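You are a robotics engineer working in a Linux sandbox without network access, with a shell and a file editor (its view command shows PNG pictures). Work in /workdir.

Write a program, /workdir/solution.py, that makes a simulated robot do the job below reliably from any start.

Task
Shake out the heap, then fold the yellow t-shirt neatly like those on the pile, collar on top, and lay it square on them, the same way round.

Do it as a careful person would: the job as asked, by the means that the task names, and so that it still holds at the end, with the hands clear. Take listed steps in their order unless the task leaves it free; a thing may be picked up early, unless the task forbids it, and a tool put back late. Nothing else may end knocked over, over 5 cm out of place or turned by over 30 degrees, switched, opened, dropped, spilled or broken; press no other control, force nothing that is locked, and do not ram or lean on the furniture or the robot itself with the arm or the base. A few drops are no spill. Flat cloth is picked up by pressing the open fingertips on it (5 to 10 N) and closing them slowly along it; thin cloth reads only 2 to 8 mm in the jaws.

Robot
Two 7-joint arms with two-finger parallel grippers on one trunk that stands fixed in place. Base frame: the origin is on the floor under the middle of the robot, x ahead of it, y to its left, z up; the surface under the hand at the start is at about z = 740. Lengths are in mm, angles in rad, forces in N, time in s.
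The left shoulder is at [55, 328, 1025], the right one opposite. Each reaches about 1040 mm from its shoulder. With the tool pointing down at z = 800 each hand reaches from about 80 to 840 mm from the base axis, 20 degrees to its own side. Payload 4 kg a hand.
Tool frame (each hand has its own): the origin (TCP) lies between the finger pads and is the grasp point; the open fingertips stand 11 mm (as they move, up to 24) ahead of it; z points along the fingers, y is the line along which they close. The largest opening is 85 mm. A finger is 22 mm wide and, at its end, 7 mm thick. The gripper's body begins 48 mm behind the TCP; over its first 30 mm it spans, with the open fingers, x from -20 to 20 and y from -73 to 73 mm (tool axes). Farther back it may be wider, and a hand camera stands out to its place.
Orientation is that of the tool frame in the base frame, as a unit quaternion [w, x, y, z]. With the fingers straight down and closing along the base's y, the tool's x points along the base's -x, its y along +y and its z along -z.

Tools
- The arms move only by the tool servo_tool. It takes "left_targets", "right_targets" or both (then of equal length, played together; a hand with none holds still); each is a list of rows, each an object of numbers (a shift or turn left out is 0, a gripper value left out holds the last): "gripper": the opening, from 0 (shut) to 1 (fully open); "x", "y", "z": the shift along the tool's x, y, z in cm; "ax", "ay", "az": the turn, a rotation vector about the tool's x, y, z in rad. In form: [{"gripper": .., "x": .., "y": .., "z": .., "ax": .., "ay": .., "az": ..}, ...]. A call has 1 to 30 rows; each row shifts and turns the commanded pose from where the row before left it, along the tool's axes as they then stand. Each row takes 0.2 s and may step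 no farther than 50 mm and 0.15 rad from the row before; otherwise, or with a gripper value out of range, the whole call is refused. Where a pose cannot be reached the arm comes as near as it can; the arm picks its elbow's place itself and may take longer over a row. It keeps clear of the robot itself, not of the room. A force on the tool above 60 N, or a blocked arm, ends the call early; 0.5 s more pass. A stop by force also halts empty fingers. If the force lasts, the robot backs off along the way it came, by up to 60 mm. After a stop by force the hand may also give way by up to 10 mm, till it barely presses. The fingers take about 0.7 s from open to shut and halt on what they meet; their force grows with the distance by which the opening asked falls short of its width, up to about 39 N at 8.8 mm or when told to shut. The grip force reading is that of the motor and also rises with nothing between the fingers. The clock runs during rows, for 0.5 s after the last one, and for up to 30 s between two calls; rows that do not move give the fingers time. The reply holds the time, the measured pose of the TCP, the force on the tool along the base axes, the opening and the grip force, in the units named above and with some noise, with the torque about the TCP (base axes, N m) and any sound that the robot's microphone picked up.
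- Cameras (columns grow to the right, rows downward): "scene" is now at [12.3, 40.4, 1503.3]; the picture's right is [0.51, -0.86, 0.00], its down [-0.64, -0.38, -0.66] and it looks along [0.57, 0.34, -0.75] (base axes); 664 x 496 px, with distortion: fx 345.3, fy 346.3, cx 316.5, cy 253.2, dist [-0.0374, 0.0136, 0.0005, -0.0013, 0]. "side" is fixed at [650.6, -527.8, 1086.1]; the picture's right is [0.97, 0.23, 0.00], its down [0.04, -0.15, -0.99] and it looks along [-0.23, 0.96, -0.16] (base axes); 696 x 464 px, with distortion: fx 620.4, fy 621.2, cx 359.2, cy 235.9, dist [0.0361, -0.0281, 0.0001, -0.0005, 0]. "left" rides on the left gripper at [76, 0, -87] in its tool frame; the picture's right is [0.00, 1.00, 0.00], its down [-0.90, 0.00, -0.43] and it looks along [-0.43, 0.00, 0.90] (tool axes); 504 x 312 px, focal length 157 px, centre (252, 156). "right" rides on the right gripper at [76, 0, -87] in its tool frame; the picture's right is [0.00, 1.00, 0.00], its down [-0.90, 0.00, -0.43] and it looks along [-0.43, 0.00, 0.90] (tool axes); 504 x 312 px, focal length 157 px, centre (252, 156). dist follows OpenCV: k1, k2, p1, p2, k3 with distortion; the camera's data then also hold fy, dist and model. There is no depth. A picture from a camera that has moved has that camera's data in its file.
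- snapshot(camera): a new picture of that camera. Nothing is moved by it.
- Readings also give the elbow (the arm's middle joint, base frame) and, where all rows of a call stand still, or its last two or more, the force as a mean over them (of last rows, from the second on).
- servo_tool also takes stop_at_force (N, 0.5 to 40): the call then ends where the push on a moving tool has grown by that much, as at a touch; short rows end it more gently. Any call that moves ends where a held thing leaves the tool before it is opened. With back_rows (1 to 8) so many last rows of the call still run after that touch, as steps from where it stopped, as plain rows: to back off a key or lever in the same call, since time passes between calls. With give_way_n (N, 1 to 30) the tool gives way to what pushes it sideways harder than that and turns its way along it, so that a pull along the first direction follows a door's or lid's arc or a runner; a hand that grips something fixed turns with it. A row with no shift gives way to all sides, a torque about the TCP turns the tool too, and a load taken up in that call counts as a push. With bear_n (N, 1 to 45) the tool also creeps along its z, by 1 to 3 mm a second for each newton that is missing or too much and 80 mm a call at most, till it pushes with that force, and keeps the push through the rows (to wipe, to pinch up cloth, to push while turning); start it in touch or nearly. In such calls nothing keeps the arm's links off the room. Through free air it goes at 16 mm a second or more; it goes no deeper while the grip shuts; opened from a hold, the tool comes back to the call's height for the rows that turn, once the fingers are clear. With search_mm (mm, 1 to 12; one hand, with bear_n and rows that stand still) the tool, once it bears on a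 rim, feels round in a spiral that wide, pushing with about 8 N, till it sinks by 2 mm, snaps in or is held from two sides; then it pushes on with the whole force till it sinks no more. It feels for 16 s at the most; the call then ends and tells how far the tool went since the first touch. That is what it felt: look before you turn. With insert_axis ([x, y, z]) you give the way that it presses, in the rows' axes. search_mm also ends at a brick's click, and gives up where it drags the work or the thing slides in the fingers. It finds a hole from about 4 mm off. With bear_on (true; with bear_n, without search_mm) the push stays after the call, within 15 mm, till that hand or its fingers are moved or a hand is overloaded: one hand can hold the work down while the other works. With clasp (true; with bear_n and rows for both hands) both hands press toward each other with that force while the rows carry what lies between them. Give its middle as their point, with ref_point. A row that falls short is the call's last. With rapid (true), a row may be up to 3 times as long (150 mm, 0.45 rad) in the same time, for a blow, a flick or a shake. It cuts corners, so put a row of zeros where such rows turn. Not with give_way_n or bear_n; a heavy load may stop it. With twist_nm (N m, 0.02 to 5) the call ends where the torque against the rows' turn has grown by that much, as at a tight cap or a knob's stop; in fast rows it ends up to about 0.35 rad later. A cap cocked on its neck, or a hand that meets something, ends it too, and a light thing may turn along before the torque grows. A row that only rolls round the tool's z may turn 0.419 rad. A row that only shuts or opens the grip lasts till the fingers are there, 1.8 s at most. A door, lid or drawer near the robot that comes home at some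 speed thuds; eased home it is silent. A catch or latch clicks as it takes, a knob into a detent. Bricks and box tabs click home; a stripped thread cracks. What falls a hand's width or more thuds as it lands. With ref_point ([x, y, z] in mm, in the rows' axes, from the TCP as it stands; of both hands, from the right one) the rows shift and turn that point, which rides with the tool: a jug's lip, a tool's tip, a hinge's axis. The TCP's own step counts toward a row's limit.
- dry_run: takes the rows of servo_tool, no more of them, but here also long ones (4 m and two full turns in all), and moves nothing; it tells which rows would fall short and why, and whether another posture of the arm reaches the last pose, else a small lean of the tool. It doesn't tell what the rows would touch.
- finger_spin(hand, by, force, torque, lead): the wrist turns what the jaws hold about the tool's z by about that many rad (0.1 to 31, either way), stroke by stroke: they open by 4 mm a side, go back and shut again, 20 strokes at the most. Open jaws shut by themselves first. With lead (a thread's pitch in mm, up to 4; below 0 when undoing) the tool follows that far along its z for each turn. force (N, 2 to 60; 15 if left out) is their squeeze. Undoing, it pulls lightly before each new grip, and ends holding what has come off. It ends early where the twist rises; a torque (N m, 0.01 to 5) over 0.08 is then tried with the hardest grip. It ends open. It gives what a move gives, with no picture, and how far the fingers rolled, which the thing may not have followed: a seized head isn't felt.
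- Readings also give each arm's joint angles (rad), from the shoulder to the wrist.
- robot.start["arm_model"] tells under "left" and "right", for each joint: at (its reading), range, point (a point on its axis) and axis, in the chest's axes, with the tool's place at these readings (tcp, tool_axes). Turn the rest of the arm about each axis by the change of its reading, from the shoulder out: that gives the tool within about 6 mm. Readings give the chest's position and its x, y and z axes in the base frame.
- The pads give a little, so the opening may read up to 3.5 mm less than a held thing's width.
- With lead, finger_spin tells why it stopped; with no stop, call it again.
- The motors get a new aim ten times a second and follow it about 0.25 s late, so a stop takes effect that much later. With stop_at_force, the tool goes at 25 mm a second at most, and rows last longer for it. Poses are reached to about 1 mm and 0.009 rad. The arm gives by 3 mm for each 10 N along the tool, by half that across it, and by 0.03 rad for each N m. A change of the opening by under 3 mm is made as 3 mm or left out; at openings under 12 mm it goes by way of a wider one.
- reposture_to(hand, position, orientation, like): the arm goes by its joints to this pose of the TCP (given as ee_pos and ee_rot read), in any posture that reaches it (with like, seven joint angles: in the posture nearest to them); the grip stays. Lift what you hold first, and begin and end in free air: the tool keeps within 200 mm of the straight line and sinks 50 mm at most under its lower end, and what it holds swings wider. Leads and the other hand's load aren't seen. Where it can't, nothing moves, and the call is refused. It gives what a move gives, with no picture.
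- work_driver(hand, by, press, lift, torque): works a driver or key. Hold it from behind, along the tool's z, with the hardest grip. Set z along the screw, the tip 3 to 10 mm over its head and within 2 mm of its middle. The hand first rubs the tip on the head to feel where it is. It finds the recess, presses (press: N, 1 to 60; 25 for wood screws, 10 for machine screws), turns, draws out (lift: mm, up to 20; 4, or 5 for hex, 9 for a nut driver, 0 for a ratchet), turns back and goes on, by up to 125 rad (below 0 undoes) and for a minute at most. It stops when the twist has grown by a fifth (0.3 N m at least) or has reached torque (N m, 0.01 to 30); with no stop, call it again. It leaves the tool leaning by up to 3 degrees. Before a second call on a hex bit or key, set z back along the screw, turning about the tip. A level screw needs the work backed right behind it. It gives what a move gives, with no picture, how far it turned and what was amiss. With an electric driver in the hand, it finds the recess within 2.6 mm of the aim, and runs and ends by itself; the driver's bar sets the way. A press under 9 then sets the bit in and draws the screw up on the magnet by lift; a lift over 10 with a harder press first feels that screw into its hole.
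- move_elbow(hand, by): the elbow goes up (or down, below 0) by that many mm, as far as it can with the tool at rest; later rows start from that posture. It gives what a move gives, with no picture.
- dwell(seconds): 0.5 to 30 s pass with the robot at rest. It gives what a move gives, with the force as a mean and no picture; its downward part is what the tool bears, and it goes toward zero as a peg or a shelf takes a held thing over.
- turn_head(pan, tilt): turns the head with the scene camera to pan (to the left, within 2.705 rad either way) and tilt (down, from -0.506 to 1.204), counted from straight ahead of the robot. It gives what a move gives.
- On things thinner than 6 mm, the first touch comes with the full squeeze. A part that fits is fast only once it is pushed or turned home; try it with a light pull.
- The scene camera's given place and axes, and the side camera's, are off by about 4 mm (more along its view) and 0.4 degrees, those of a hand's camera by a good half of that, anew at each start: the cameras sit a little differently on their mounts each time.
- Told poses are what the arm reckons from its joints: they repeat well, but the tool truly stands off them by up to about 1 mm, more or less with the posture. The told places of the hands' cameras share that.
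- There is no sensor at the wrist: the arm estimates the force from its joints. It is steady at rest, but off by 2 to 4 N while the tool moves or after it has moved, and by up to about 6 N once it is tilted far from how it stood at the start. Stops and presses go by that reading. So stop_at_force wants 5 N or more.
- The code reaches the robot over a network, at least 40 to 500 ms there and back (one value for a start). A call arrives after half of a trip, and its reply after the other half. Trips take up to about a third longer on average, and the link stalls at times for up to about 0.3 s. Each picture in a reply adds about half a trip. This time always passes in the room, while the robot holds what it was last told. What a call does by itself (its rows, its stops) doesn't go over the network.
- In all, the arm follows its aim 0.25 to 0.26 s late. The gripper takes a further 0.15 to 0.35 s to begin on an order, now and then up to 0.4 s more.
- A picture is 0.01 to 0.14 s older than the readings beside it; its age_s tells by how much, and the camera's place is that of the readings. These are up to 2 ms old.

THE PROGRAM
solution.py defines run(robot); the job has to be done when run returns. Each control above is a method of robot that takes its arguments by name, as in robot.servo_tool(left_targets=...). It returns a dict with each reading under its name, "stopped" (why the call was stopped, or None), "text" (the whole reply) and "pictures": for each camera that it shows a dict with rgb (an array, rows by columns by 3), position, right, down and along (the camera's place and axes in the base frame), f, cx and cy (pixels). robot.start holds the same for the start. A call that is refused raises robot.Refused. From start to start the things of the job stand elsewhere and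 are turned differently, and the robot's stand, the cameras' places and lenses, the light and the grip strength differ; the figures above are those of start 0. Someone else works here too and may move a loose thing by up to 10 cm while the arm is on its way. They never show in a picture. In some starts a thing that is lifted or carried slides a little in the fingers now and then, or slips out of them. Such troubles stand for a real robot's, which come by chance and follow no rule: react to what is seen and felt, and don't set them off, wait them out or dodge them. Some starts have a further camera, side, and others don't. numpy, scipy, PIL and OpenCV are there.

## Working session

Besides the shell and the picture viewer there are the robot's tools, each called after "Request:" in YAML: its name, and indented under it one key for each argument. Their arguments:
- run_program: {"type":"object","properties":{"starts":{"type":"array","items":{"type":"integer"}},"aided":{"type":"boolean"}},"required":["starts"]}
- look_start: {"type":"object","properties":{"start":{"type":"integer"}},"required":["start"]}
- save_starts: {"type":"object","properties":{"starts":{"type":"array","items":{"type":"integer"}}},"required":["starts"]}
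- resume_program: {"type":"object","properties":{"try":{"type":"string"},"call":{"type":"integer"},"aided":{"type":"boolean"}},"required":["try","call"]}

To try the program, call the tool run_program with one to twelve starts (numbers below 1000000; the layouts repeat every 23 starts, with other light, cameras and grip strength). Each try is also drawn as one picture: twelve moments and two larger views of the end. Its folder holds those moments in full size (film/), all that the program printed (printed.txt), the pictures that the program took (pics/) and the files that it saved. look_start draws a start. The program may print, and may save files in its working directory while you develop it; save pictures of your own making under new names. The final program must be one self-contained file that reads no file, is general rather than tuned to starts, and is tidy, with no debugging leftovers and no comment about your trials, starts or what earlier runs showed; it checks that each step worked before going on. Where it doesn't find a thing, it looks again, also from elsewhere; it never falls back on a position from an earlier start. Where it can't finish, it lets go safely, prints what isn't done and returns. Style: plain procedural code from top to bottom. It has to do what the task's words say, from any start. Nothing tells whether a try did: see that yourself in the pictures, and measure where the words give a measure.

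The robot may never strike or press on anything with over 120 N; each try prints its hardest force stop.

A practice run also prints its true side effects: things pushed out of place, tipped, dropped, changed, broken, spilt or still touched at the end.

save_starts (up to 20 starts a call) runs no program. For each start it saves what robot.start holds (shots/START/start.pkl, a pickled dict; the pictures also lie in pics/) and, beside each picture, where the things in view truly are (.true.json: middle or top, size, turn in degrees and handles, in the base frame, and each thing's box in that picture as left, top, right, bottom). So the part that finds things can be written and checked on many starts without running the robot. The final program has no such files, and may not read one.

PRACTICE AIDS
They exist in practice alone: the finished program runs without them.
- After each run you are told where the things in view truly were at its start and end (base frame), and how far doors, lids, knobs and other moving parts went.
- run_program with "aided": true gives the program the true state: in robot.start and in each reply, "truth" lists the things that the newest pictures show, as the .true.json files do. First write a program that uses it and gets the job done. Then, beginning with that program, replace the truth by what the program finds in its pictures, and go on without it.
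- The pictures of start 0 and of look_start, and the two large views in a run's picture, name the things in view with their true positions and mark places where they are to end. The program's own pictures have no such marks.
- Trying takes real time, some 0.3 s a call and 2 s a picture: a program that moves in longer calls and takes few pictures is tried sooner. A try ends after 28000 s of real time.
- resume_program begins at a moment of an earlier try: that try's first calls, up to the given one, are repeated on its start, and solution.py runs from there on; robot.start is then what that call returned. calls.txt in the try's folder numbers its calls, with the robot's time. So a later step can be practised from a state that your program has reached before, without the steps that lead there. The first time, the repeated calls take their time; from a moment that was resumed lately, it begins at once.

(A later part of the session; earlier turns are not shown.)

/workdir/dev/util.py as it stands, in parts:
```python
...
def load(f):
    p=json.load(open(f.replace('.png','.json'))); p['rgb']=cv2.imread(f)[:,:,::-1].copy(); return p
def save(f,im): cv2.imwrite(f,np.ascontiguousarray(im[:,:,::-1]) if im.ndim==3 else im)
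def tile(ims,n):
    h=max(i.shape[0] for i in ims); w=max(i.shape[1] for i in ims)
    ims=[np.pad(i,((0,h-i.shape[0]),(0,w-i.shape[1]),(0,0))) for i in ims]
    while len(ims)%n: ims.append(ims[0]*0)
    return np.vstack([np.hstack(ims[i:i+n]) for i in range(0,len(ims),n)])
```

View /workdir/dev/o.png

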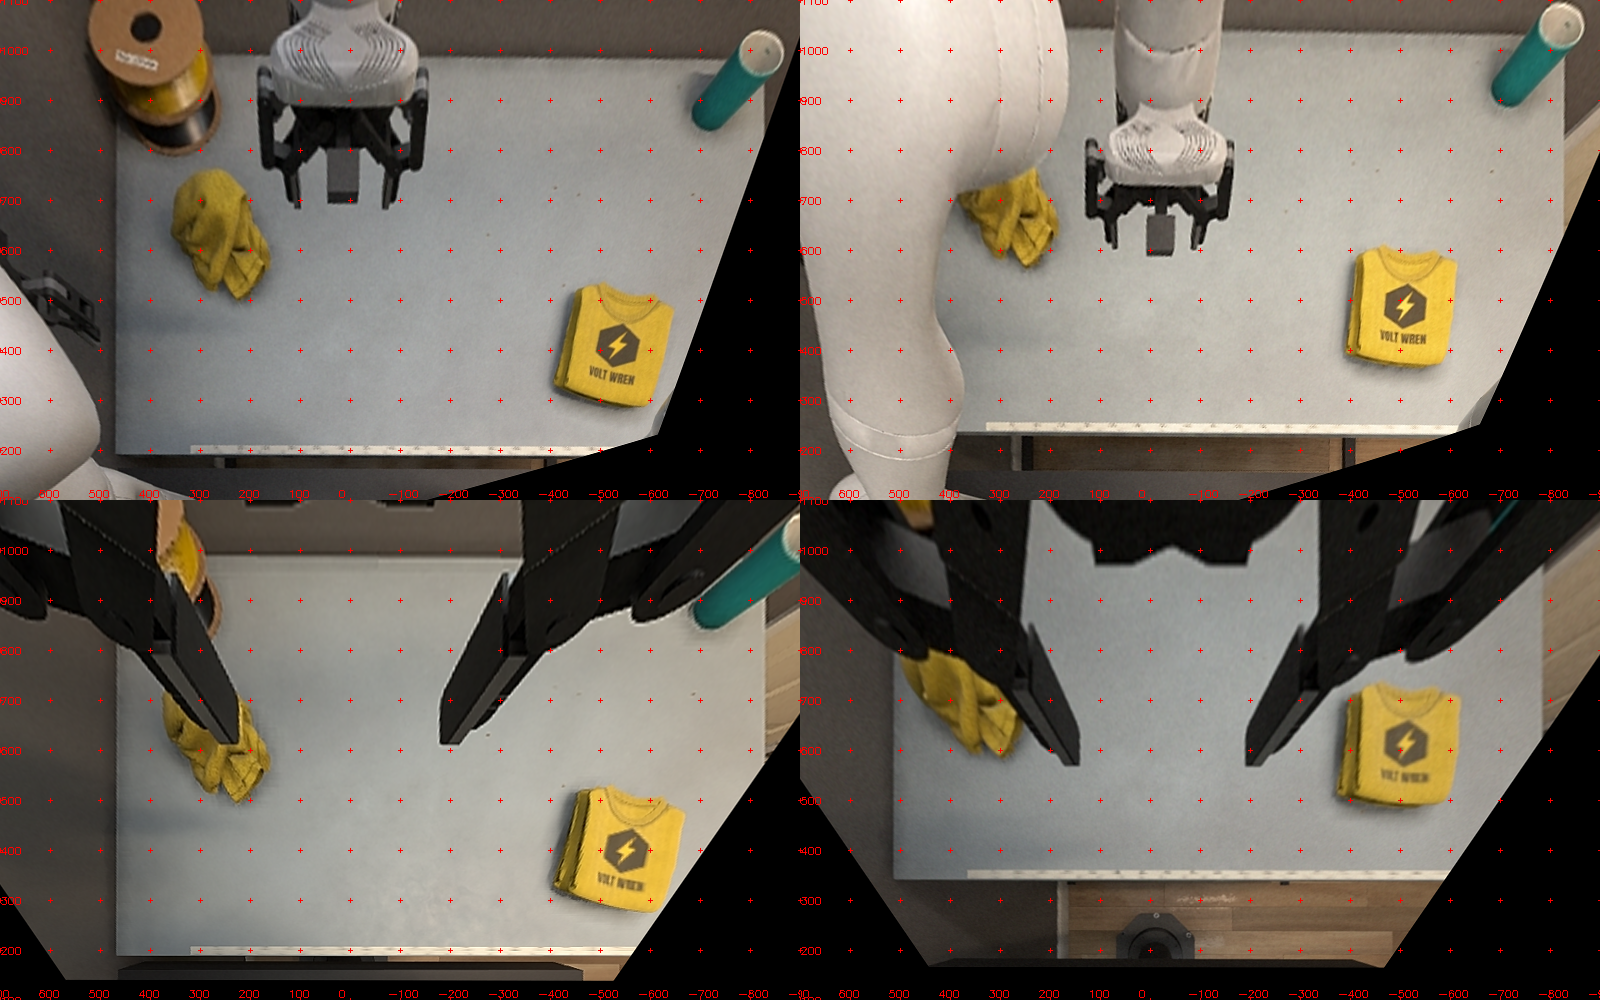

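```bash
cd /workdir; cat > dev/kin.py <<'E'
import pickle,numpy as np
from scipy.spatial.transform import Rotation as Rot
from scipy.optimize import least_squares
S=pickle.load(open('/workdir/shots/0/start.pkl','rb'))
def fk(h,q):
    m=S['arm_model'][h]; R=np.eye(3); t=np.zeros(3); pts=[]
    for i in range(7):
        p=np.array(m['point'][i]); pts.append(R@p+t+S['chest position'])
        Ri=Rot.from_rotvec(np.array(m['axis'][i])*(q[i]-m['at'][i])).as_matrix()
        t=t+R@(p-Ri@p); R=R@Ri
    return R@np.array(m['tcp'])+t+S['chest position'],R@np.array(m['tool_axes']).T,np.array(pts)
def down(yaw,tilt=0,tdir=0):
    c,s=np.cos(yaw),np.sin(yaw)
    R=np.array([[c,s,0],[s,-c,0],[0,0,-1.]]).T
    return Rot.from_rotvec(tilt*np.array([np.sin(tdir),-np.cos(tdir),0])).as_matrix()@R
def ik(h,p,R,q0):
    rg=np.array(S['arm_model'][h]['range'])
    def f(q):
        a,b,_=fk(h,q); return np.r_[(a-p)/100,Rot.from_matrix(b@R.T).as_rotvec()*3,0.02*q[2]]
    r=least_squares(f,q0,bounds=(rg[:,0],rg[:,1])); return r.x,np.abs(r.fun[:6]).max()
if __name__=='__main__':
    np.set_printoptions(precision=2,suppress=True)
    for h in ['left','right']:
        print(fk(h,[0,0.3,0,1.5,0,1.34,0]))
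        print(fk(h,[0.3,0.3,0,1.5,0,1.34,0])[:2])
        print(fk(h,[0,0.3,0,1.5,0,1.34,0.3])[:2])
    for z in [750,900,1000,1100,1200,1300,1400]:
        print(z,[r for r in range(100,900,25) if ik('left',np.array([60+r,330,z]),down(0),[0,0.3,0,1.5,0,1.34,0])[1]<0.01])
E
cd dev; python3 kin.py
```

```text
(array([ 490.92,  328.56, 1045.71]), array([[ 1., -0.,  0.],
       [-0., -1.,  0.],
       [ 0., -0., -1.]]), array([[  60.  ,  329.9 ,  896.3 ],
       [  59.96,  335.29, 1024.7 ],
       [ 122.15,  341.59, 1225.65],
       [ 184.24,  335.26, 1426.62],
       [ 387.23,  328.89, 1379.34],
       [ 490.39,  328.68, 1355.21],
       [ 490.69,  328.53, 1187.81]]))
(array([ 471.28,  201.28, 1045.71]), array([[ 0.96, -0.3 ,  0.  ],
       [-0.3 , -0.96, -0.  ],
       [ 0.  , -0.  , -1.  ]]))
(array([ 490.93,  328.56, 1045.71]), array([[ 0.96, -0.3 ,  0.  ],
       [-0.3 , -0.96,  0.  ],
       [ 0.  , -0.  , -1.  ]]))
(array([ 490.89, -328.78, 1045.7 ]), array([[ 1.,  0.,  0.],
       [ 0., -1., -0.],
       [ 0.,  0., -1.]]), array([[  60.  , -330.1 ,  896.3 ],
       [  59.96, -335.48, 1024.7 ],
       [ 122.2 , -341.88, 1225.71],
       [ 184.41, -335.47, 1426.71],
       [ 387.33, -329.08, 1379.3 ],
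       [ 490.49, -328.95, 1355.2 ],
       [ 490.72, -328.75, 1187.8 ]]))
(array([ 471.26, -201.5 , 1045.7 ]), array([[ 0.96,  0.3 ,  0.  ],
       [ 0.3 , -0.96,  0.  ],
       [ 0.  ,  0.  , -1.  ]]))
(array([ 490.9 , -328.79, 1045.7 ]), array([[ 0.96,  0.3 ,  0.  ],
       [ 0.3 , -0.96, -0.  ],
       [ 0.  ,  0.  , -1.  ]]))
750 [250, 275, 300, 325, 350, 375, 400, 425, 450, 475, 500, 525, 550, 575, 600, 625, 650, 675, 700, 725]
900 [150, 175, 200, 225, 250, 275, 300, 325, 350, 375, 400, 425, 450, 475, 500, 525, 550, 575, 600, 625, 650, 675, 700]
1000 [100, 125, 150, 175, 200, 225, 250, 275, 300, 325, 350, 375, 400, 425, 450, 475, 500, 525, 550, 575, 600, 625, 650, 675]
1100 [100, 125, 150, 175, 200, 225, 250, 275, 300, 325, 350, 375, 400, 425, 450, 475, 500, 525, 550, 575, 600, 625]
1200 [100, 125, 150, 175, 200, 225, 250, 275, 300, 325, 350, 375, 400, 425, 450, 475, 500, 525]
1300 []
1400 []
```

```bash
cd /workdir; cat > dev/lib0.py <<'E'
import time
import numpy as np
import cv2
from scipy.spatial.transform import Rotation as Rot

HANDS = ("left", "right")
now = {}
def down(yaw, tilt=0.0, toward=0.0):
    c, s = np.cos(yaw), np.sin(yaw)
    R = np.array([[c, s, 0], [s, -c, 0], [0, 0, -1.0]])
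    return Rot.from_rotvec(tilt * np.array([np.sin(toward), -np.cos(toward), 0])).as_matrix() @ R
def note(r):
    now.update(r); return r
def pos(h): return np.array(now[h + "_ee_pos"], float)
def rot(h): return Rot.from_quat(now[h + "_ee_rot"], scalar_first=True).as_matrix()
def quat(R): return Rot.from_matrix(R).as_quat(scalar_first=True).tolist()
def rows_of(h, poses):
    p, R = pos(h), rot(h); rows = []
    for q, Q, g in poses:
        d = R.T @ (q - p) / 10; a = Rot.from_matrix(R.T @ Q).as_rotvec()
        row = dict(zip(("x", "y", "z", "ax", "ay", "az"), map(float, np.r_[d, a])))
        if g is not None: row["gripper"] = float(g)
        rows.append(row); p, R = q, Q
    return rows
def play(robot, paths, **kw):
    n = len(next(iter(paths.values())))
    for i in range(0, n, 30):
        r = note(robot.servo_tool(**{h + "_targets": rows_of(h, w[i:i + 30]) for h, w in paths.items()}, **kw))
        if r["stopped"]:
            print("stopped:", r["stopped"]); break
    return r
def plan(goals, step=45.0, turn=0.14):
    cur = {h: (pos(h), rot(h)) for h in goals}; paths = {h: [] for h in goals}
    for k in range(len(next(iter(goals.values())))):
        n = 1; leg = {}
        for h in goals:
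            q, Q, g = (list(goals[h][k]) + [None, None])[:3]
            p, R = cur[h]
            q = p if q is None else np.array(q, float); Q = R if Q is None else Q
            a = Rot.from_matrix(R.T @ Q).as_rotvec()
            n = max(n, int(np.ceil(np.linalg.norm(q - p) / step)), int(np.ceil(np.linalg.norm(a) / turn)))
            leg[h] = (p, R, q, a, g); cur[h] = (q, Q)
        for h, (p, R, q, a, g) in leg.items():
            paths[h] += [(p + (q - p) * i / n, R @ Rot.from_rotvec(a * i / n).as_matrix(), g) for i in range(1, n + 1)]
    return paths
def move(robot, goals, step=45.0, turn=0.14, **kw):
    return play(robot, plan(goals, step, turn), **kw)
def show(tag=""):
    print(tag, "t", now["time_s"], *[f"\n   {h} {now[h+'_ee_pos']} F{now[h+'_wrist_force']} open {now[h+'_opening']} {now[h+'_finger_force']} q{now[h+'_joint angles']}" for h in HANDS])
E
cat dev/lib0.py > solution.py; cat >> solution.py <<'E'
def run(robot):
    note(robot.start)
    t=time.time()
    r=move(robot,{"left":[([400,220,1080],down(np.pi))],"right":[([400,-330,1080],down(np.pi))]})
    print(r["text"], list(r), list(r["pictures"]), time.time()-t)
    t=time.time()
    r=note(robot.move_elbow(hand="left",by=150)); print(r["text"], time.time()-t)
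    t=time.time()
    r=note(robot.turn_head(pan=0,tilt=0.95)); print(r["text"], list(r["pictures"]), time.time()-t)
    t=time.time()
    r=robot.snapshot(camera="scene"); print(r["text"], list(r), time.time()-t)
    t=time.time()
    move(robot,{"left":[([500,300,900],down(np.pi))],"right":[([520,-480,900],down(np.pi))]}); show(time.time()-t)
    robot.snapshot(camera="left"); robot.snapshot(camera="right")
    t=time.time()
    move(robot,{"left":[([640,330,930],down(np.pi))],"right":[([450,-200,900],down(np.pi/2+0.01)),([450,-250,790],)]}); show(time.time()-t)
    robot.snapshot(camera="left"); robot.snapshot(camera="right")
    t=time.time()
    r=move(robot,{"right":[([450,-250,740],)]},step=5,stop_at_force=6); print(r["text"],time.time()-t)
    robot.snapshot(camera="right")
    move(robot,{"right":[([450,-250,790],None,0),(None,),(None,),(None,),(None,)]}); show()
    r=move(robot,{"right":[([450,-250,740],)]},step=5,stop_at_force=6); print(r["text"],time.time()-t)
    robot.snapshot(camera="right")
    move(robot,{"right":[([450,-250,900],None,1)]}); show()
E
```

```text
(no output)
```

Request:
run_program:
  starts: [0]
  aided: true

```text
start 0: the program ran to its end; ended at 26 s after 17 calls; force stops 0; side effects: none; picture: runs/004_start0/film.png
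truly, at the start (base frame, mm): yellow t-shirt middle [628.0, 331.0, 772.0], its own corners (two of the hem, then the upper outer ends) [[628.0, 410.0, 741.0], [632.0, 337.0, 741.0], [527.0, 286.0, 741.0], [708.0, 382.0, 741.0]], the middle of its top edge [601.0, 248.0, 745.0], 20% lying open
truly, at the end (base frame, mm): yellow t-shirt middle [628.0, 331.0, 772.0], its own corners (two of the hem, then the upper outer ends) [[628.0, 410.0, 741.0], [632.0, 337.0, 741.0], [527.0, 286.0, 741.0], [708.0, 382.0, 741.0]], the middle of its top edge [601.0, 248.0, 745.0], 20% lying open; folded yellow t-shirt middle [501.0, -443.0, 771.0], turned -91.0 degrees; folded yellow t-shirt middle [511.0, -441.0, 750.0], turned -94.0 degrees; yellow filament spool middle [930.0, 401.0, 830.0], turned -105.0 degrees; black filament spool middle [930.0, 405.0, 770.0], turned -65.0 degrees
.23, -0.04, 0.09]
left_opening: 85.1
left_finger_force: 0.1
left_joint angles: [-2.728, -0.925, -2.07, 1.14, -0.782, 1.473, -2.627]
left_elbow: [365.1, 180.1, 1274.1]
right_ee_pos: [450.1, -246.6, 750.8]
right_ee_rot: [-0.001, 0.703, 0.711, -0.001]
right_wrist_force: [-0.8, -0.1, 1.0]
right_wrist_torque: [-0.12, 0.07, 0.1]
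right_opening: 85.1
right_finger_force: 0.3
right_joint angles: [-0.024, 0.735, -0.332, 2.012, 0.497, 0.476, 0.906]
right_elbow: [339.9, -343.0, 1339.2]
right joints allow a turn about the tool's z of: [5.585, -2.793]
chest position: [0.0, -0.1, 1024.7]
chest axes: [[1.0, 0.0, 0.0], [0.0, 1.0, 0.0], [0.0, 0.0, 1.0]]
head pan, tilt: [-0.002, 0.951]
stopped in row 4 (right hand): the force on the tool changed by as much as was asked; the commanded pose now lies on the row's line, as far along as the tool got 5.865421533584595
 t 22.5 
   left [639.7, 330.1, 929.5] F[0.1, 0.3, 2.7] open 85.1 0.0 q[-2.728, -0.925, -2.07, 1.14, -0.782, 1.473, -2.627] 
   right [449.1, -249.7, 789.9] F[0.4, -0.2, -0.7] open 0.0 31.5 q[-0.079, 0.649, -0.4, 1.998, 0.449, 0.578, 0.955]
stopped: stopped in row 7 (right hand): the force on the tool changed by as much as was asked; the commanded pose now lies on the row's line, as far along as the tool got
time_s: 24.5
left_ee_pos: [639.7, 330.1, 929.5]
left_ee_rot: [0.001, 0.0, 1.0, 0.0]
left_wrist_force: [0.0, 0.5, 2.1]
left_wrist_torque: [-0.11, -0.24, 0.2]
left_opening: 85.1
left_finger_force: 0.1
left_joint angles: [-2.728, -0.925, -2.07, 1.14, -0.782, 1.473, -2.627]
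left_elbow: [365.1, 180.1, 1274.1]
right_ee_pos: [450.1, -250.7, 763.9]
right_ee_rot: [0.001, 0.703, 0.711, -0.001]
right_wrist_force: [0.1, -0.4, 1.8]
right_wrist_torque: [-0.01, -0.07, 0.14]
right_opening: 0.0
right_finger_force: 30.9
right_joint angles: [-0.051, 0.705, -0.356, 2.009, 0.485, 0.51, 0.925]
right_elbow: [330.1, -350.0, 1347.1]
right joints allow a turn about the tool's z of: [5.585, -2.793]
chest position: [0.0, -0.1, 1024.7]
chest axes: [[1.0, 0.0, 0.0], [0.0, 1.0, 0.0], [0.0, 0.0, 1.0]]
head pan, tilt: [-0.002, 0.951]
stopped in row 7 (right hand): the force on the tool changed by as much as was asked; the commanded pose now lies on the row's line, as far along as the tool got 10.15125298500061
 t 26.2 
   left [639.7, 330.0, 929.4] F[0.6, 0.3, 3.1] open 85.1 0.0 q[-2.728, -0.925, -2.07, 1.14, -0.782, 1.473, -2.627] 
   right [450.0, -249.2, 899.7] F[1.0, 0.3, -0.7] open 84.7 0.1 q[-0.19, 0.45, -0.541, 1.876, 0.295, 0.894, 1.091]
```

```bash
cd /workdir; ls runs/004_start0 runs/004_start0/*/; cut -c1-600 runs/004_start0/printed.txt | grep -v -e chest -e _rot -e torque -e finger_force | head -70; cut -c1-200 runs/004_start0/calls.txt
```

```text
runs/004_start0:
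calls.txt
film
film.png
pics
printed.txt
solution.py

runs/004_start0/film/:
00_0s.png
01_6s.png
02_6s.png
03_7s.png
04_7s.png
05_13s.png
06_13s.png
07_19s.png
08_19s.png
09_25s.png
10_25s.png
11_26s.png

runs/004_start0/pics/:
000_left.json
000_left.png
000_right.json
000_right.png
000_scene.json
000_scene.png
000_side.json
000_side.png
005_scene.json
005_scene.png
007_left.json
007_left.png
008_right.json
008_right.png
011_left.json
011_left.png
012_right.json
012_right.png
016_right.json
016_right.png
020_right.json
020_right.png
time_s: 3.3
left_ee_pos: [400.4, 219.6, 1079.8]
left_wrist_force: [0.5, 2.1, 1.6]
left_opening: 85.1
left_joint angles: [-1.925, -0.822, -1.152, 1.604, -0.77, 1.848, -2.468]
left_elbow: [160.2, 34.0, 1307.0]
right_ee_pos: [399.7, -330.5, 1079.8]
right_wrist_force: [1.2, 1.4, 0.1]
right_opening: 85.1
right_joint angles: [-0.66, 0.119, -0.733, 1.658, 0.079, 1.396, 3.058]
right_elbow: [90.9, -363.2, 1443.2]
left joints allow a turn about the tool's z of: [6.283, -0.698]
right joints allow a turn about the tool's z of: [6.109, 0.0]
time_s: 5.5
left_ee_pos: [400.6, 219.8, 1080.3]
left_wrist_force: [0.6, -0.9, 1.1]
left_opening: 85.1
left_joint angles: [-1.887, -0.304, -1.824, 1.602, -0.295, 1.464, -3.06]
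left_elbow: [87.8, 201.0, 1424.1]
left hand out of reach, approached as far as the arm can: row 1
right_ee_pos: [399.7, -330.3, 1079.8]
right_wrist_force: [1.3, 1.2, 0.1]
right_opening: 85.1
right_joint angles: [-0.656, 0.117, -0.731, 1.658, 0.08, 1.396, 3.058]
right_elbow: [90.9, -363.2, 1443.2]
head pan, tilt: [0.536, 0.843] 1.7090518474578857
time_s: 7.0
left_ee_pos: [400.6, 219.6, 1080.2]
left_wrist_force: [0.5, -0.9, 0.9]
left_opening: 85.1
left_joint angles: [-1.885, -0.304, -1.822, 1.602, -0.297, 1.464, -3.06]
left_elbow: [88.0, 200.0, 1423.8]
right_ee_pos: [399.7, -330.3, 1079.7]
right_wrist_force: [1.2, 1.2, -0.1]
right_opening: 85.1
right_joint angles: [-0.656, 0.119, -0.731, 1.658, 0.08, 1.396, 3.056]
right_elbow: [92.0, -363.1, 1443.1]
head pan, tilt: [-0.002, 0.951] [] 1.542215347290039
taken ['stopped', 'text', 'taken', 'truth', 'pictures'] 1.108586311340332
2.5965967178344727 t 9.1 
   left [499.3, 300.2, 899.8] F[1.8, 0.5, 2.3] open 85.1 0.0 q[-2.417, -0.737, -1.976, 1.73, -0.73, 1.183, -2.492] 
   right [520.3, -480.1, 900.0] F[-0.2, 0.2, -0.5] open 85.1 0.1 q[-0.84, 0.74, -0.899, 1.576, 0.62, 1.134, 2.939]
3.297140121459961 t 12.5 
   left [639.9, 330.2, 929.4] F[0.3, 1.0, 2.8] open 85.1 0.0 q[-2.728, -0.925, -2.072, 1.138, -0.782, 1.473, -2.627] 
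   right [449.7, -199.5, 899.9] F[0.2, -0.9, -0.6] open 85.1 0.0 q[-0.051, 0.475, -0.522, 1.833, 0.291, 0.915, 0.977]
stopped: stopped in row 4 (right hand): the force on the tool changed by as much as was asked; the commanded pose now lies on the row's line, as far along as the tool got
time_s: 20.8
left_ee_pos: [639.7, 330.1, 929.5]
left_wrist_force: [0.4, 1.1, 2.7]
left_opening: 85.1
left_joint angles: [-2.728, -0.925, -2.07, 1.14, -0.782, 1.473, -2.627]
left_elbow: [365.1, 180.1, 1274.1]
right_ee_pos: [450.1, -246.6, 750.8]
right_wrist_force: [-0.8, -0.1, 1.0]
right_opening: 85.1
right_joint angles: [-0.024, 0.735, -0.332, 2.012, 0.497, 0.476, 0.906]
right_elbow: [339.9, -343.0, 1339.2]
right joints allow a turn about the tool's z of: [5.585, -2.793]
head pan, tilt: [-0.002, 0.951]
stopped in row 4 (right hand): the force on the tool changed by as much as was asked; the commanded pose now lies on the row's line, as far along as the tool got 5.865421533584595
 t 22.5 
   left [639.7, 330.1, 929.5] F[0.1, 0.3, 2.7] open 85.1 0.0 q[-2.728, -0.925, -2.07, 1.14, -0.782, 1.473, -2.627] 
   right [449.1, -249.7, 789.9] F[0.4, -0.2, -0.7] open 0.0 31.5 q[-0.079, 0.649, -0.4, 1.998, 0.449, 0.578, 0.955]
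stopped: stopped in row 7 (right hand): the force on the tool changed by as much as was asked; the commanded pose now lies on the row's line, as far along as the tool got
time_s: 24.5
left_ee_pos: [639.7, 330.1, 929.5]
left_wrist_force: [0.0, 0.5, 2.1]
left_opening: 85.1
left_joint angles: [-2.728, -0.925, -2.07, 1.14, -0.782, 1.473, -2.627]
left_elbow: [365.1, 180.1, 1274.1]
1 3.3 s servo_tool
2 5.5 s move_elbow
3 7.0 s turn_head
4 7.0 s snapshot
5 9.1 s servo_tool
6 9.1 s snapshot
7 9.3 s snapshot
8 12.5 s servo_tool
9 12.6 s snapshot
10 12.8 s snapshot
11 19.4 s servo_tool
12 20.8 s servo_tool
13 20.9 s snapshot
14 22.5 s servo_tool
15 24.5 s servo_tool
16 24.6 s snapshot
17 26.2 s servo_tool
```

View /workdir/runs/004_start0/film.png

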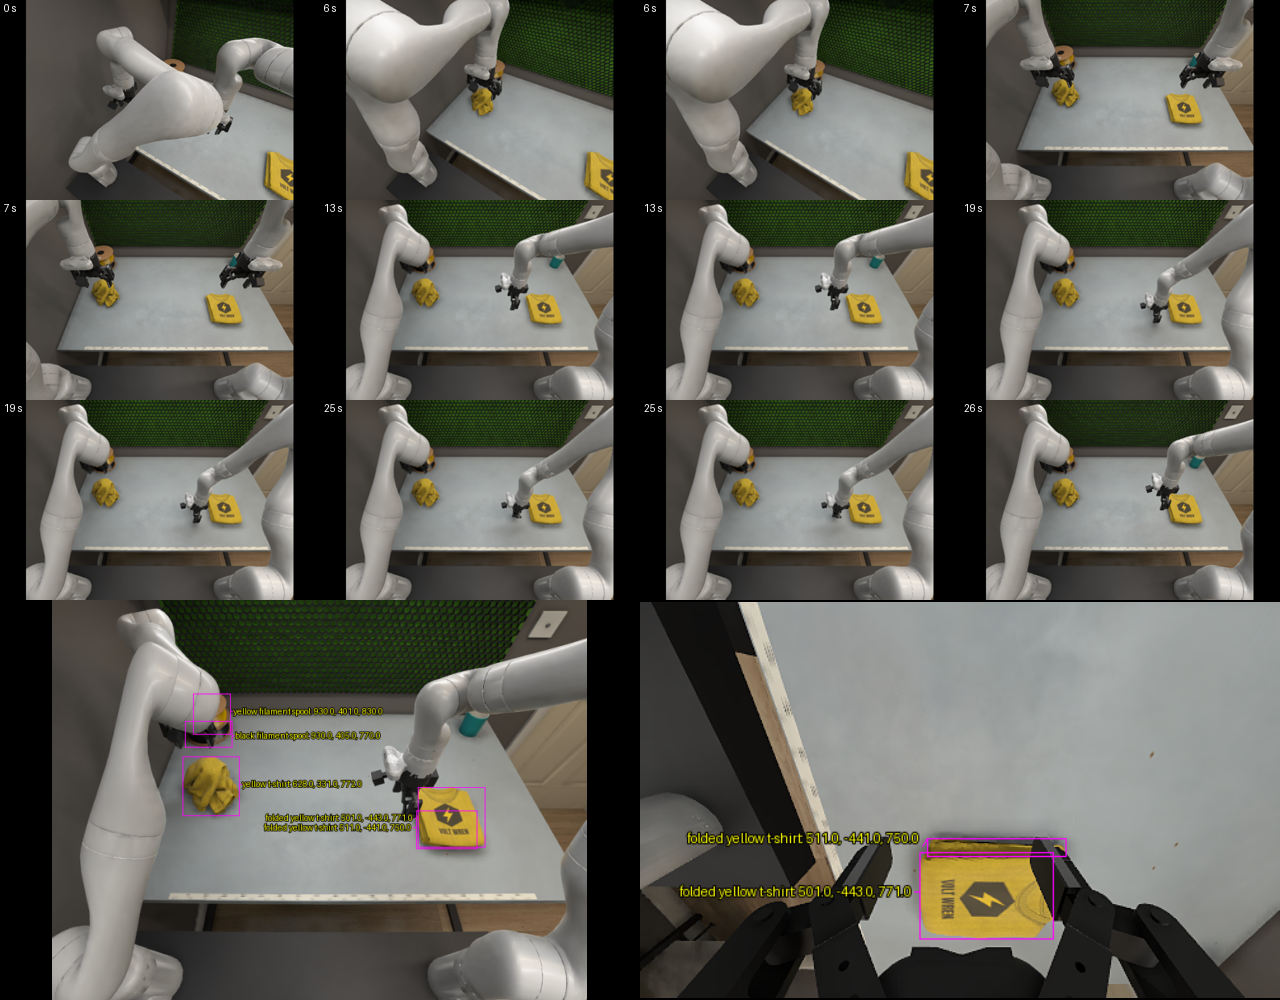

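```bash
cd /workdir/dev; cat > t1.py <<'E'
from util import *
d='../runs/004_start0/pics/'
ims=[cv2.resize(load(d+f)['rgb'],None,fx=1.6,fy=1.6,interpolation=cv2.INTER_CUBIC) for f in ['007_left.png','011_left.png','008_right.png','016_right.png']]
ims.append(cv2.resize(load(d+'000_side.png')['rgb'][290:420,380:580],None,fx=3.8,fy=3.8,interpolation=cv2.INTER_CUBIC))
ims.append(load(d+'005_scene.png')['rgb'])
save('o.png',tile(ims,2))
E
python3 t1.py
```

```text
(no output)
```

View /workdir/dev/o.png

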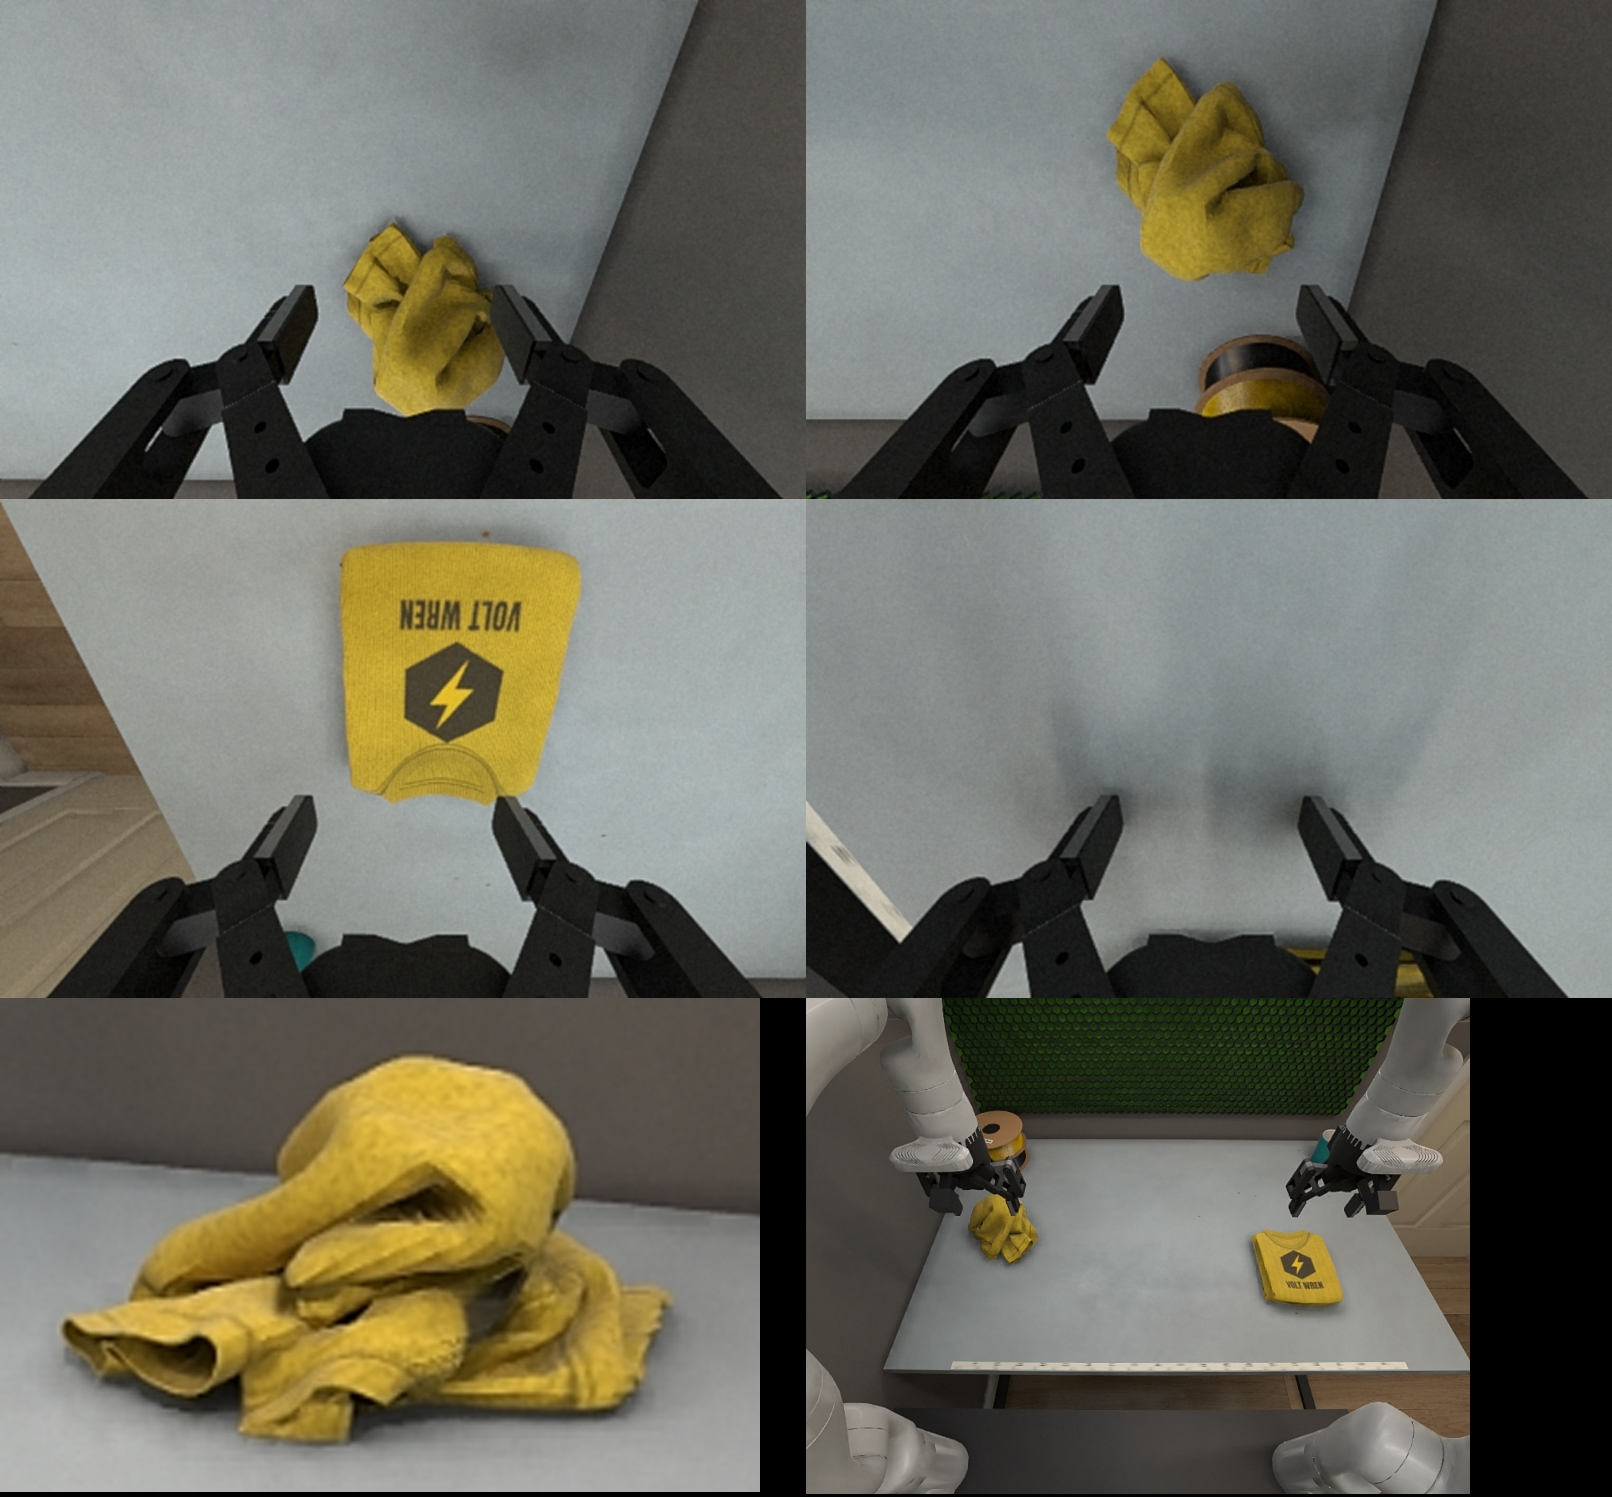

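```bash
cd /workdir; cat >> dev/lib0.py <<'E'
T0=[time.time()]
def look(robot, *cams):
    for c in cams:
        r = robot.snapshot(camera=c)
    for t in r.get("truth", []):
        if t["name"] == "yellow t-shirt": print("  truth", {k: v for k, v in t.items() if k not in ("name", "box")}); now["shirt"] = t
    print("  real", round(time.time() - T0[0]), "sim", now["time_s"])
    return r["pictures"][cams[-1]]
def hold(n): return [(None,)] * n
E
cat dev/lib0.py > solution.py; cat >> solution.py <<'E'
def run(robot):
    note(robot.start)
    print(robot.start["truth"])
    r=move(robot,{"left":[([400,220,1080],down(np.pi))],"right":[([400,-330,1080],down(np.pi/2))]})
    note(robot.reposture_to(hand="left",position=[400,250,1080],orientation=quat(down(-np.pi/2)),like=[0.2,0.1,0,1.6,0,1.4,1.4])); show()
    note(robot.reposture_to(hand="right",position=[400,-330,1080],orientation=quat(down(np.pi/2)),like=[0,0.1,0,1.6,0,1.4,1.57])); show()
    note(robot.turn_head(pan=0,tilt=0.85))
    look(robot,"scene")
    move(robot,{"left":[([640,330,900],),([640,330,825],),(None,None,0)]+hold(3)}); show()
    look(robot,"left")
    move(robot,{"left":[([600,280,1000],),([480,50,1180],)]+hold(3)}); show()
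    look(robot,"side","left","scene")
    p=pos("left")
    move(robot,{"left":[(p+[0,0,-100],),(p,),(p+[0,0,-100],),(p,),(p+[0,-100,0],),(p,),(p+[0,-100,0],),(p,)]+hold(3)},step=140,rapid=True); show(now["text"][-300:])
    look(robot,"side","scene")
E
```

```text
(no output)
```

Request:
run_program:
  starts: [0]
  aided: true

```text
start 0: the program ran to its end; ended at 34 s after 14 calls; force stops 0; side effects: tee is still touched; picture: runs/005_start0/film.png
truly, at the start (base frame, mm): yellow t-shirt middle [628.0, 331.0, 772.0], its own corners (two of the hem, then the upper outer ends) [[628.0, 410.0, 741.0], [632.0, 337.0, 741.0], [527.0, 286.0, 741.0], [708.0, 382.0, 741.0]], the middle of its top edge [601.0, 248.0, 745.0], 20% lying open
truly, at the end (base frame, mm): yellow t-shirt middle [485.0, -25.0, 1062.0], its own corners (two of the hem, then the upper outer ends) [[441.0, 15.0, 999.0], [489.0, -10.0, 1041.0], [500.0, -85.0, 926.0], [478.0, 45.0, 936.0]], the middle of its top edge [521.0, -47.0, 973.0], 13% lying open; folded yellow t-shirt middle [501.0, -443.0, 771.0], turned -91.0 degrees; folded yellow t-shirt middle [511.0, -441.0, 750.0], turned -94.0 degrees

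   right [399.9, -330.2, 1079.6] F[0.8, 0.0, -0.2] open 85.1 0.1 q[0.112, 0.068, 0.127, 1.681, -0.009, 1.393, 1.592]
  truth {'centre': [628.0, 331.0, 772.0], 'corners': [[508.0, 289.0, 748.0], [579.0, 234.0, 742.0], [731.0, 396.0, 743.0], [684.0, 429.0, 744.0]], 'top_z': 851.0, 'own_corners': [[628.0, 410.0, 741.0], [632.0, 337.0, 741.0], [527.0, 286.0, 741.0], [708.0, 382.0, 741.0]], 'lies_open': 0.2, 'neck': [601.0, 248.0, 745.0]}
  real 14 sim 18.3
 t 26.8 
   left [640.7, 329.0, 825.7] F[0.6, 0.9, 1.7] open 6.5 5.8 q[-0.026, 0.848, -0.051, 1.286, 0.042, 1.007, 1.541] 
   right [399.8, -330.2, 1079.7] F[0.4, -0.1, -0.7] open 85.1 0.1 q[0.112, 0.066, 0.127, 1.681, -0.009, 1.391, 1.592]
  truth {'centre': [631.0, 330.0, 770.0], 'corners': [[509.0, 288.0, 750.0], [589.0, 233.0, 742.0], [731.0, 396.0, 743.0], [684.0, 429.0, 744.0]], 'top_z': 850.0, 'own_corners': [[628.0, 410.0, 741.0], [632.0, 337.0, 741.0], [527.0, 286.0, 741.0], [708.0, 381.0, 741.0]], 'lies_open': 0.2, 'neck': [601.0, 248.0, 745.0]}
  real 55 sim 26.8
 t 30.8 
   left [478.8, 50.8, 1179.2] F[0.2, -0.5, 1.2] open 6.1 4.9 q[0.534, 0.51, -0.117, 0.752, 0.058, 1.88, 0.951] 
   right [399.9, -330.0, 1079.7] F[0.6, -0.3, -0.7] open 85.1 0.1 q[0.112, 0.066, 0.127, 1.681, -0.009, 1.391, 1.59]
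  truth {'centre': [488.0, 63.0, 1064.0], 'corners': [[429.0, 36.0, 1043.0], [516.0, -34.0, 1018.0], [580.0, 89.0, 974.0], [447.0, 153.0, 1017.0]], 'top_z': 1204.0, 'own_corners': [[443.0, 112.0, 1003.0], [489.0, 79.0, 1042.0], [497.0, 5.0, 928.0], [497.0, 135.0, 938.0]], 'lies_open': 0.14, 'neck': [523.0, 38.0, 975.0]}
  real 80 sim 30.8
t_joint angles: [0.113, 0.066, 0.127, 1.681, -0.009, 1.391, 1.59]
right_elbow: [89.0, -332.0, 1444.9]
left joints allow a turn about the tool's z of: [2.269, -4.014]
chest position: [0.0, -0.2, 1024.7]
chest axes: [[1.0, -0.0001, 0.0], [0.0001, 1.0, 0.0], [0.0, 0.0, 1.0]]
head pan, tilt: [0.0, 0.85] t 34.1 
   left [478.7, -37.5, 1178.5] F[2.2, 0.3, 0.9] open 6.1 4.8 q[0.716, 0.728, -0.005, 0.349, 0.003, 2.063, 0.85] 
   right [399.8, -330.2, 1079.7] F[0.5, 0.4, -0.8] open 85.1 0.0 q[0.113, 0.066, 0.127, 1.681, -0.009, 1.391, 1.59]
  truth {'centre': [485.0, -23.0, 1062.0], 'corners': [[429.0, -54.0, 1042.0], [523.0, -118.0, 1016.0], [569.0, 19.0, 969.0], [429.0, 62.0, 1019.0]], 'top_z': 1202.0, 'own_corners': [[440.0, 4.0, 1000.0], [489.0, -10.0, 1041.0], [500.0, -82.0, 926.0], [480.0, 60.0, 939.0]], 'lies_open': 0.14, 'neck': [519.0, -43.0, 972.0]}
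  real 98 sim 34.1
```

```bash
cd /workdir/dev; head -c 1800 ../runs/005_start0/printed.txt; cat > pics.py <<'E'
from util import *
import glob,sys
d=sorted(glob.glob(f'/workdir/runs/{sys.argv[1]}*'))[0]
fs=[f for f in sorted(glob.glob(d+'/pics/*.png')) if '/000_' not in f]
if len(sys.argv)>2 and sys.argv[2]: fs=eval('fs['+sys.argv[2]+']') if ':' in sys.argv[2] else [f for f in fs if any(k in f.split('/')[-1] for k in sys.argv[2].split(','))]
n=int(sys.argv[3]) if len(sys.argv)>3 else 3
W=int(sys.argv[4]) if len(sys.argv)>4 else 500
ims=[]
for f in fs:
    im=cv2.imread(f)[:,:,::-1]; im=cv2.resize(im,(W,im.shape[0]*W//im.shape[1]),interpolation=cv2.INTER_AREA if W<im.shape[1] else cv2.INTER_CUBIC).copy()
    cv2.putText(im,f.split('/')[-1][:-4],(3,14),0,0.5,(255,0,0)); ims.append(im)
save('/workdir/dev/o.png',tile(ims,n))
E
python3 pics.py 005
```

```text
[{'name': 'yellow t-shirt', 'centre': [628.0, 331.0, 772.0], 'corners': [[508.0, 289.0, 748.0], [579.0, 234.0, 742.0], [731.0, 396.0, 743.0], [684.0, 429.0, 744.0]], 'top_z': 851.0, 'own_corners': [[628.0, 410.0, 741.0], [632.0, 337.0, 741.0], [527.0, 286.0, 741.0], [708.0, 382.0, 741.0]], 'lies_open': 0.2, 'neck': [601.0, 248.0, 745.0]}]
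 t 14.8 
   left [399.5, 250.5, 1080.0] F[0.5, -1.6, 2.4] open 85.1 0.0 q[0.133, 0.096, -0.103, 1.648, 0.009, 1.396, 1.333] 
   right [399.7, -330.3, 1080.7] F[0.8, -0.3, -0.4] open 85.1 0.0 q[0.363, 0.063, 0.4, 1.686, -0.026, 1.395, 1.614]
 t 16.8 
   left [399.5, 250.5, 1080.0] F[0.7, -1.7, 2.3] open 85.1 0.0 q[0.133, 0.096, -0.103, 1.648, 0.009, 1.396, 1.333] 
   right [399.9, -330.2, 1079.6] F[0.8, 0.0, -0.2] open 85.1 0.1 q[0.112, 0.068, 0.127, 1.681, -0.009, 1.393, 1.592]
  truth {'centre': [628.0, 331.0, 772.0], 'corners': [[508.0, 289.0, 748.0], [579.0, 234.0, 742.0], [731.0, 396.0, 743.0], [684.0, 429.0, 744.0]], 'top_z': 851.0, 'own_corners': [[628.0, 410.0, 741.0], [632.0, 337.0, 741.0], [527.0, 286.0, 741.0], [708.0, 382.0, 741.0]], 'lies_open': 0.2, 'neck': [601.0, 248.0, 745.0]}
  real 14 sim 18.3
 t 26.8 
   left [640.7, 329.0, 825.7] F[0.6, 0.9, 1.7] open 6.5 5.8 q[-0.026, 0.848, -0.051, 1.286, 0.042, 1.007, 1.541] 
   right [399.8, -330.2, 1079.7] F[0.4, -0.1, -0.7] open 85.1 0.1 q[0.112, 0.066, 0.127, 1.681, -0.009, 1.391, 1.592]
  truth {'centre': [631.0, 330.0, 770.0], 'corners': [[509.0, 288.0, 750.0], [589.0, 233.0, 742.0], [731.0, 396.0, 743.0], [684.0, 429.0, 744.0]], 'top_z': 850.0, 'own_corners': [[628.0, 410.0, 741.0], [632.0, 337.0, 741.0], [527.0, 286.0, 741.0], [708.0, 381.0, 741.0]], 'lies_open': 0.2, 'neck': [601.0, 248.0, 745.0]}
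  real 55 sim 26.8
 t 30.8 
   left [478.8, 50.8, 1179.2] F[0.2, -0.5, 1.2
```

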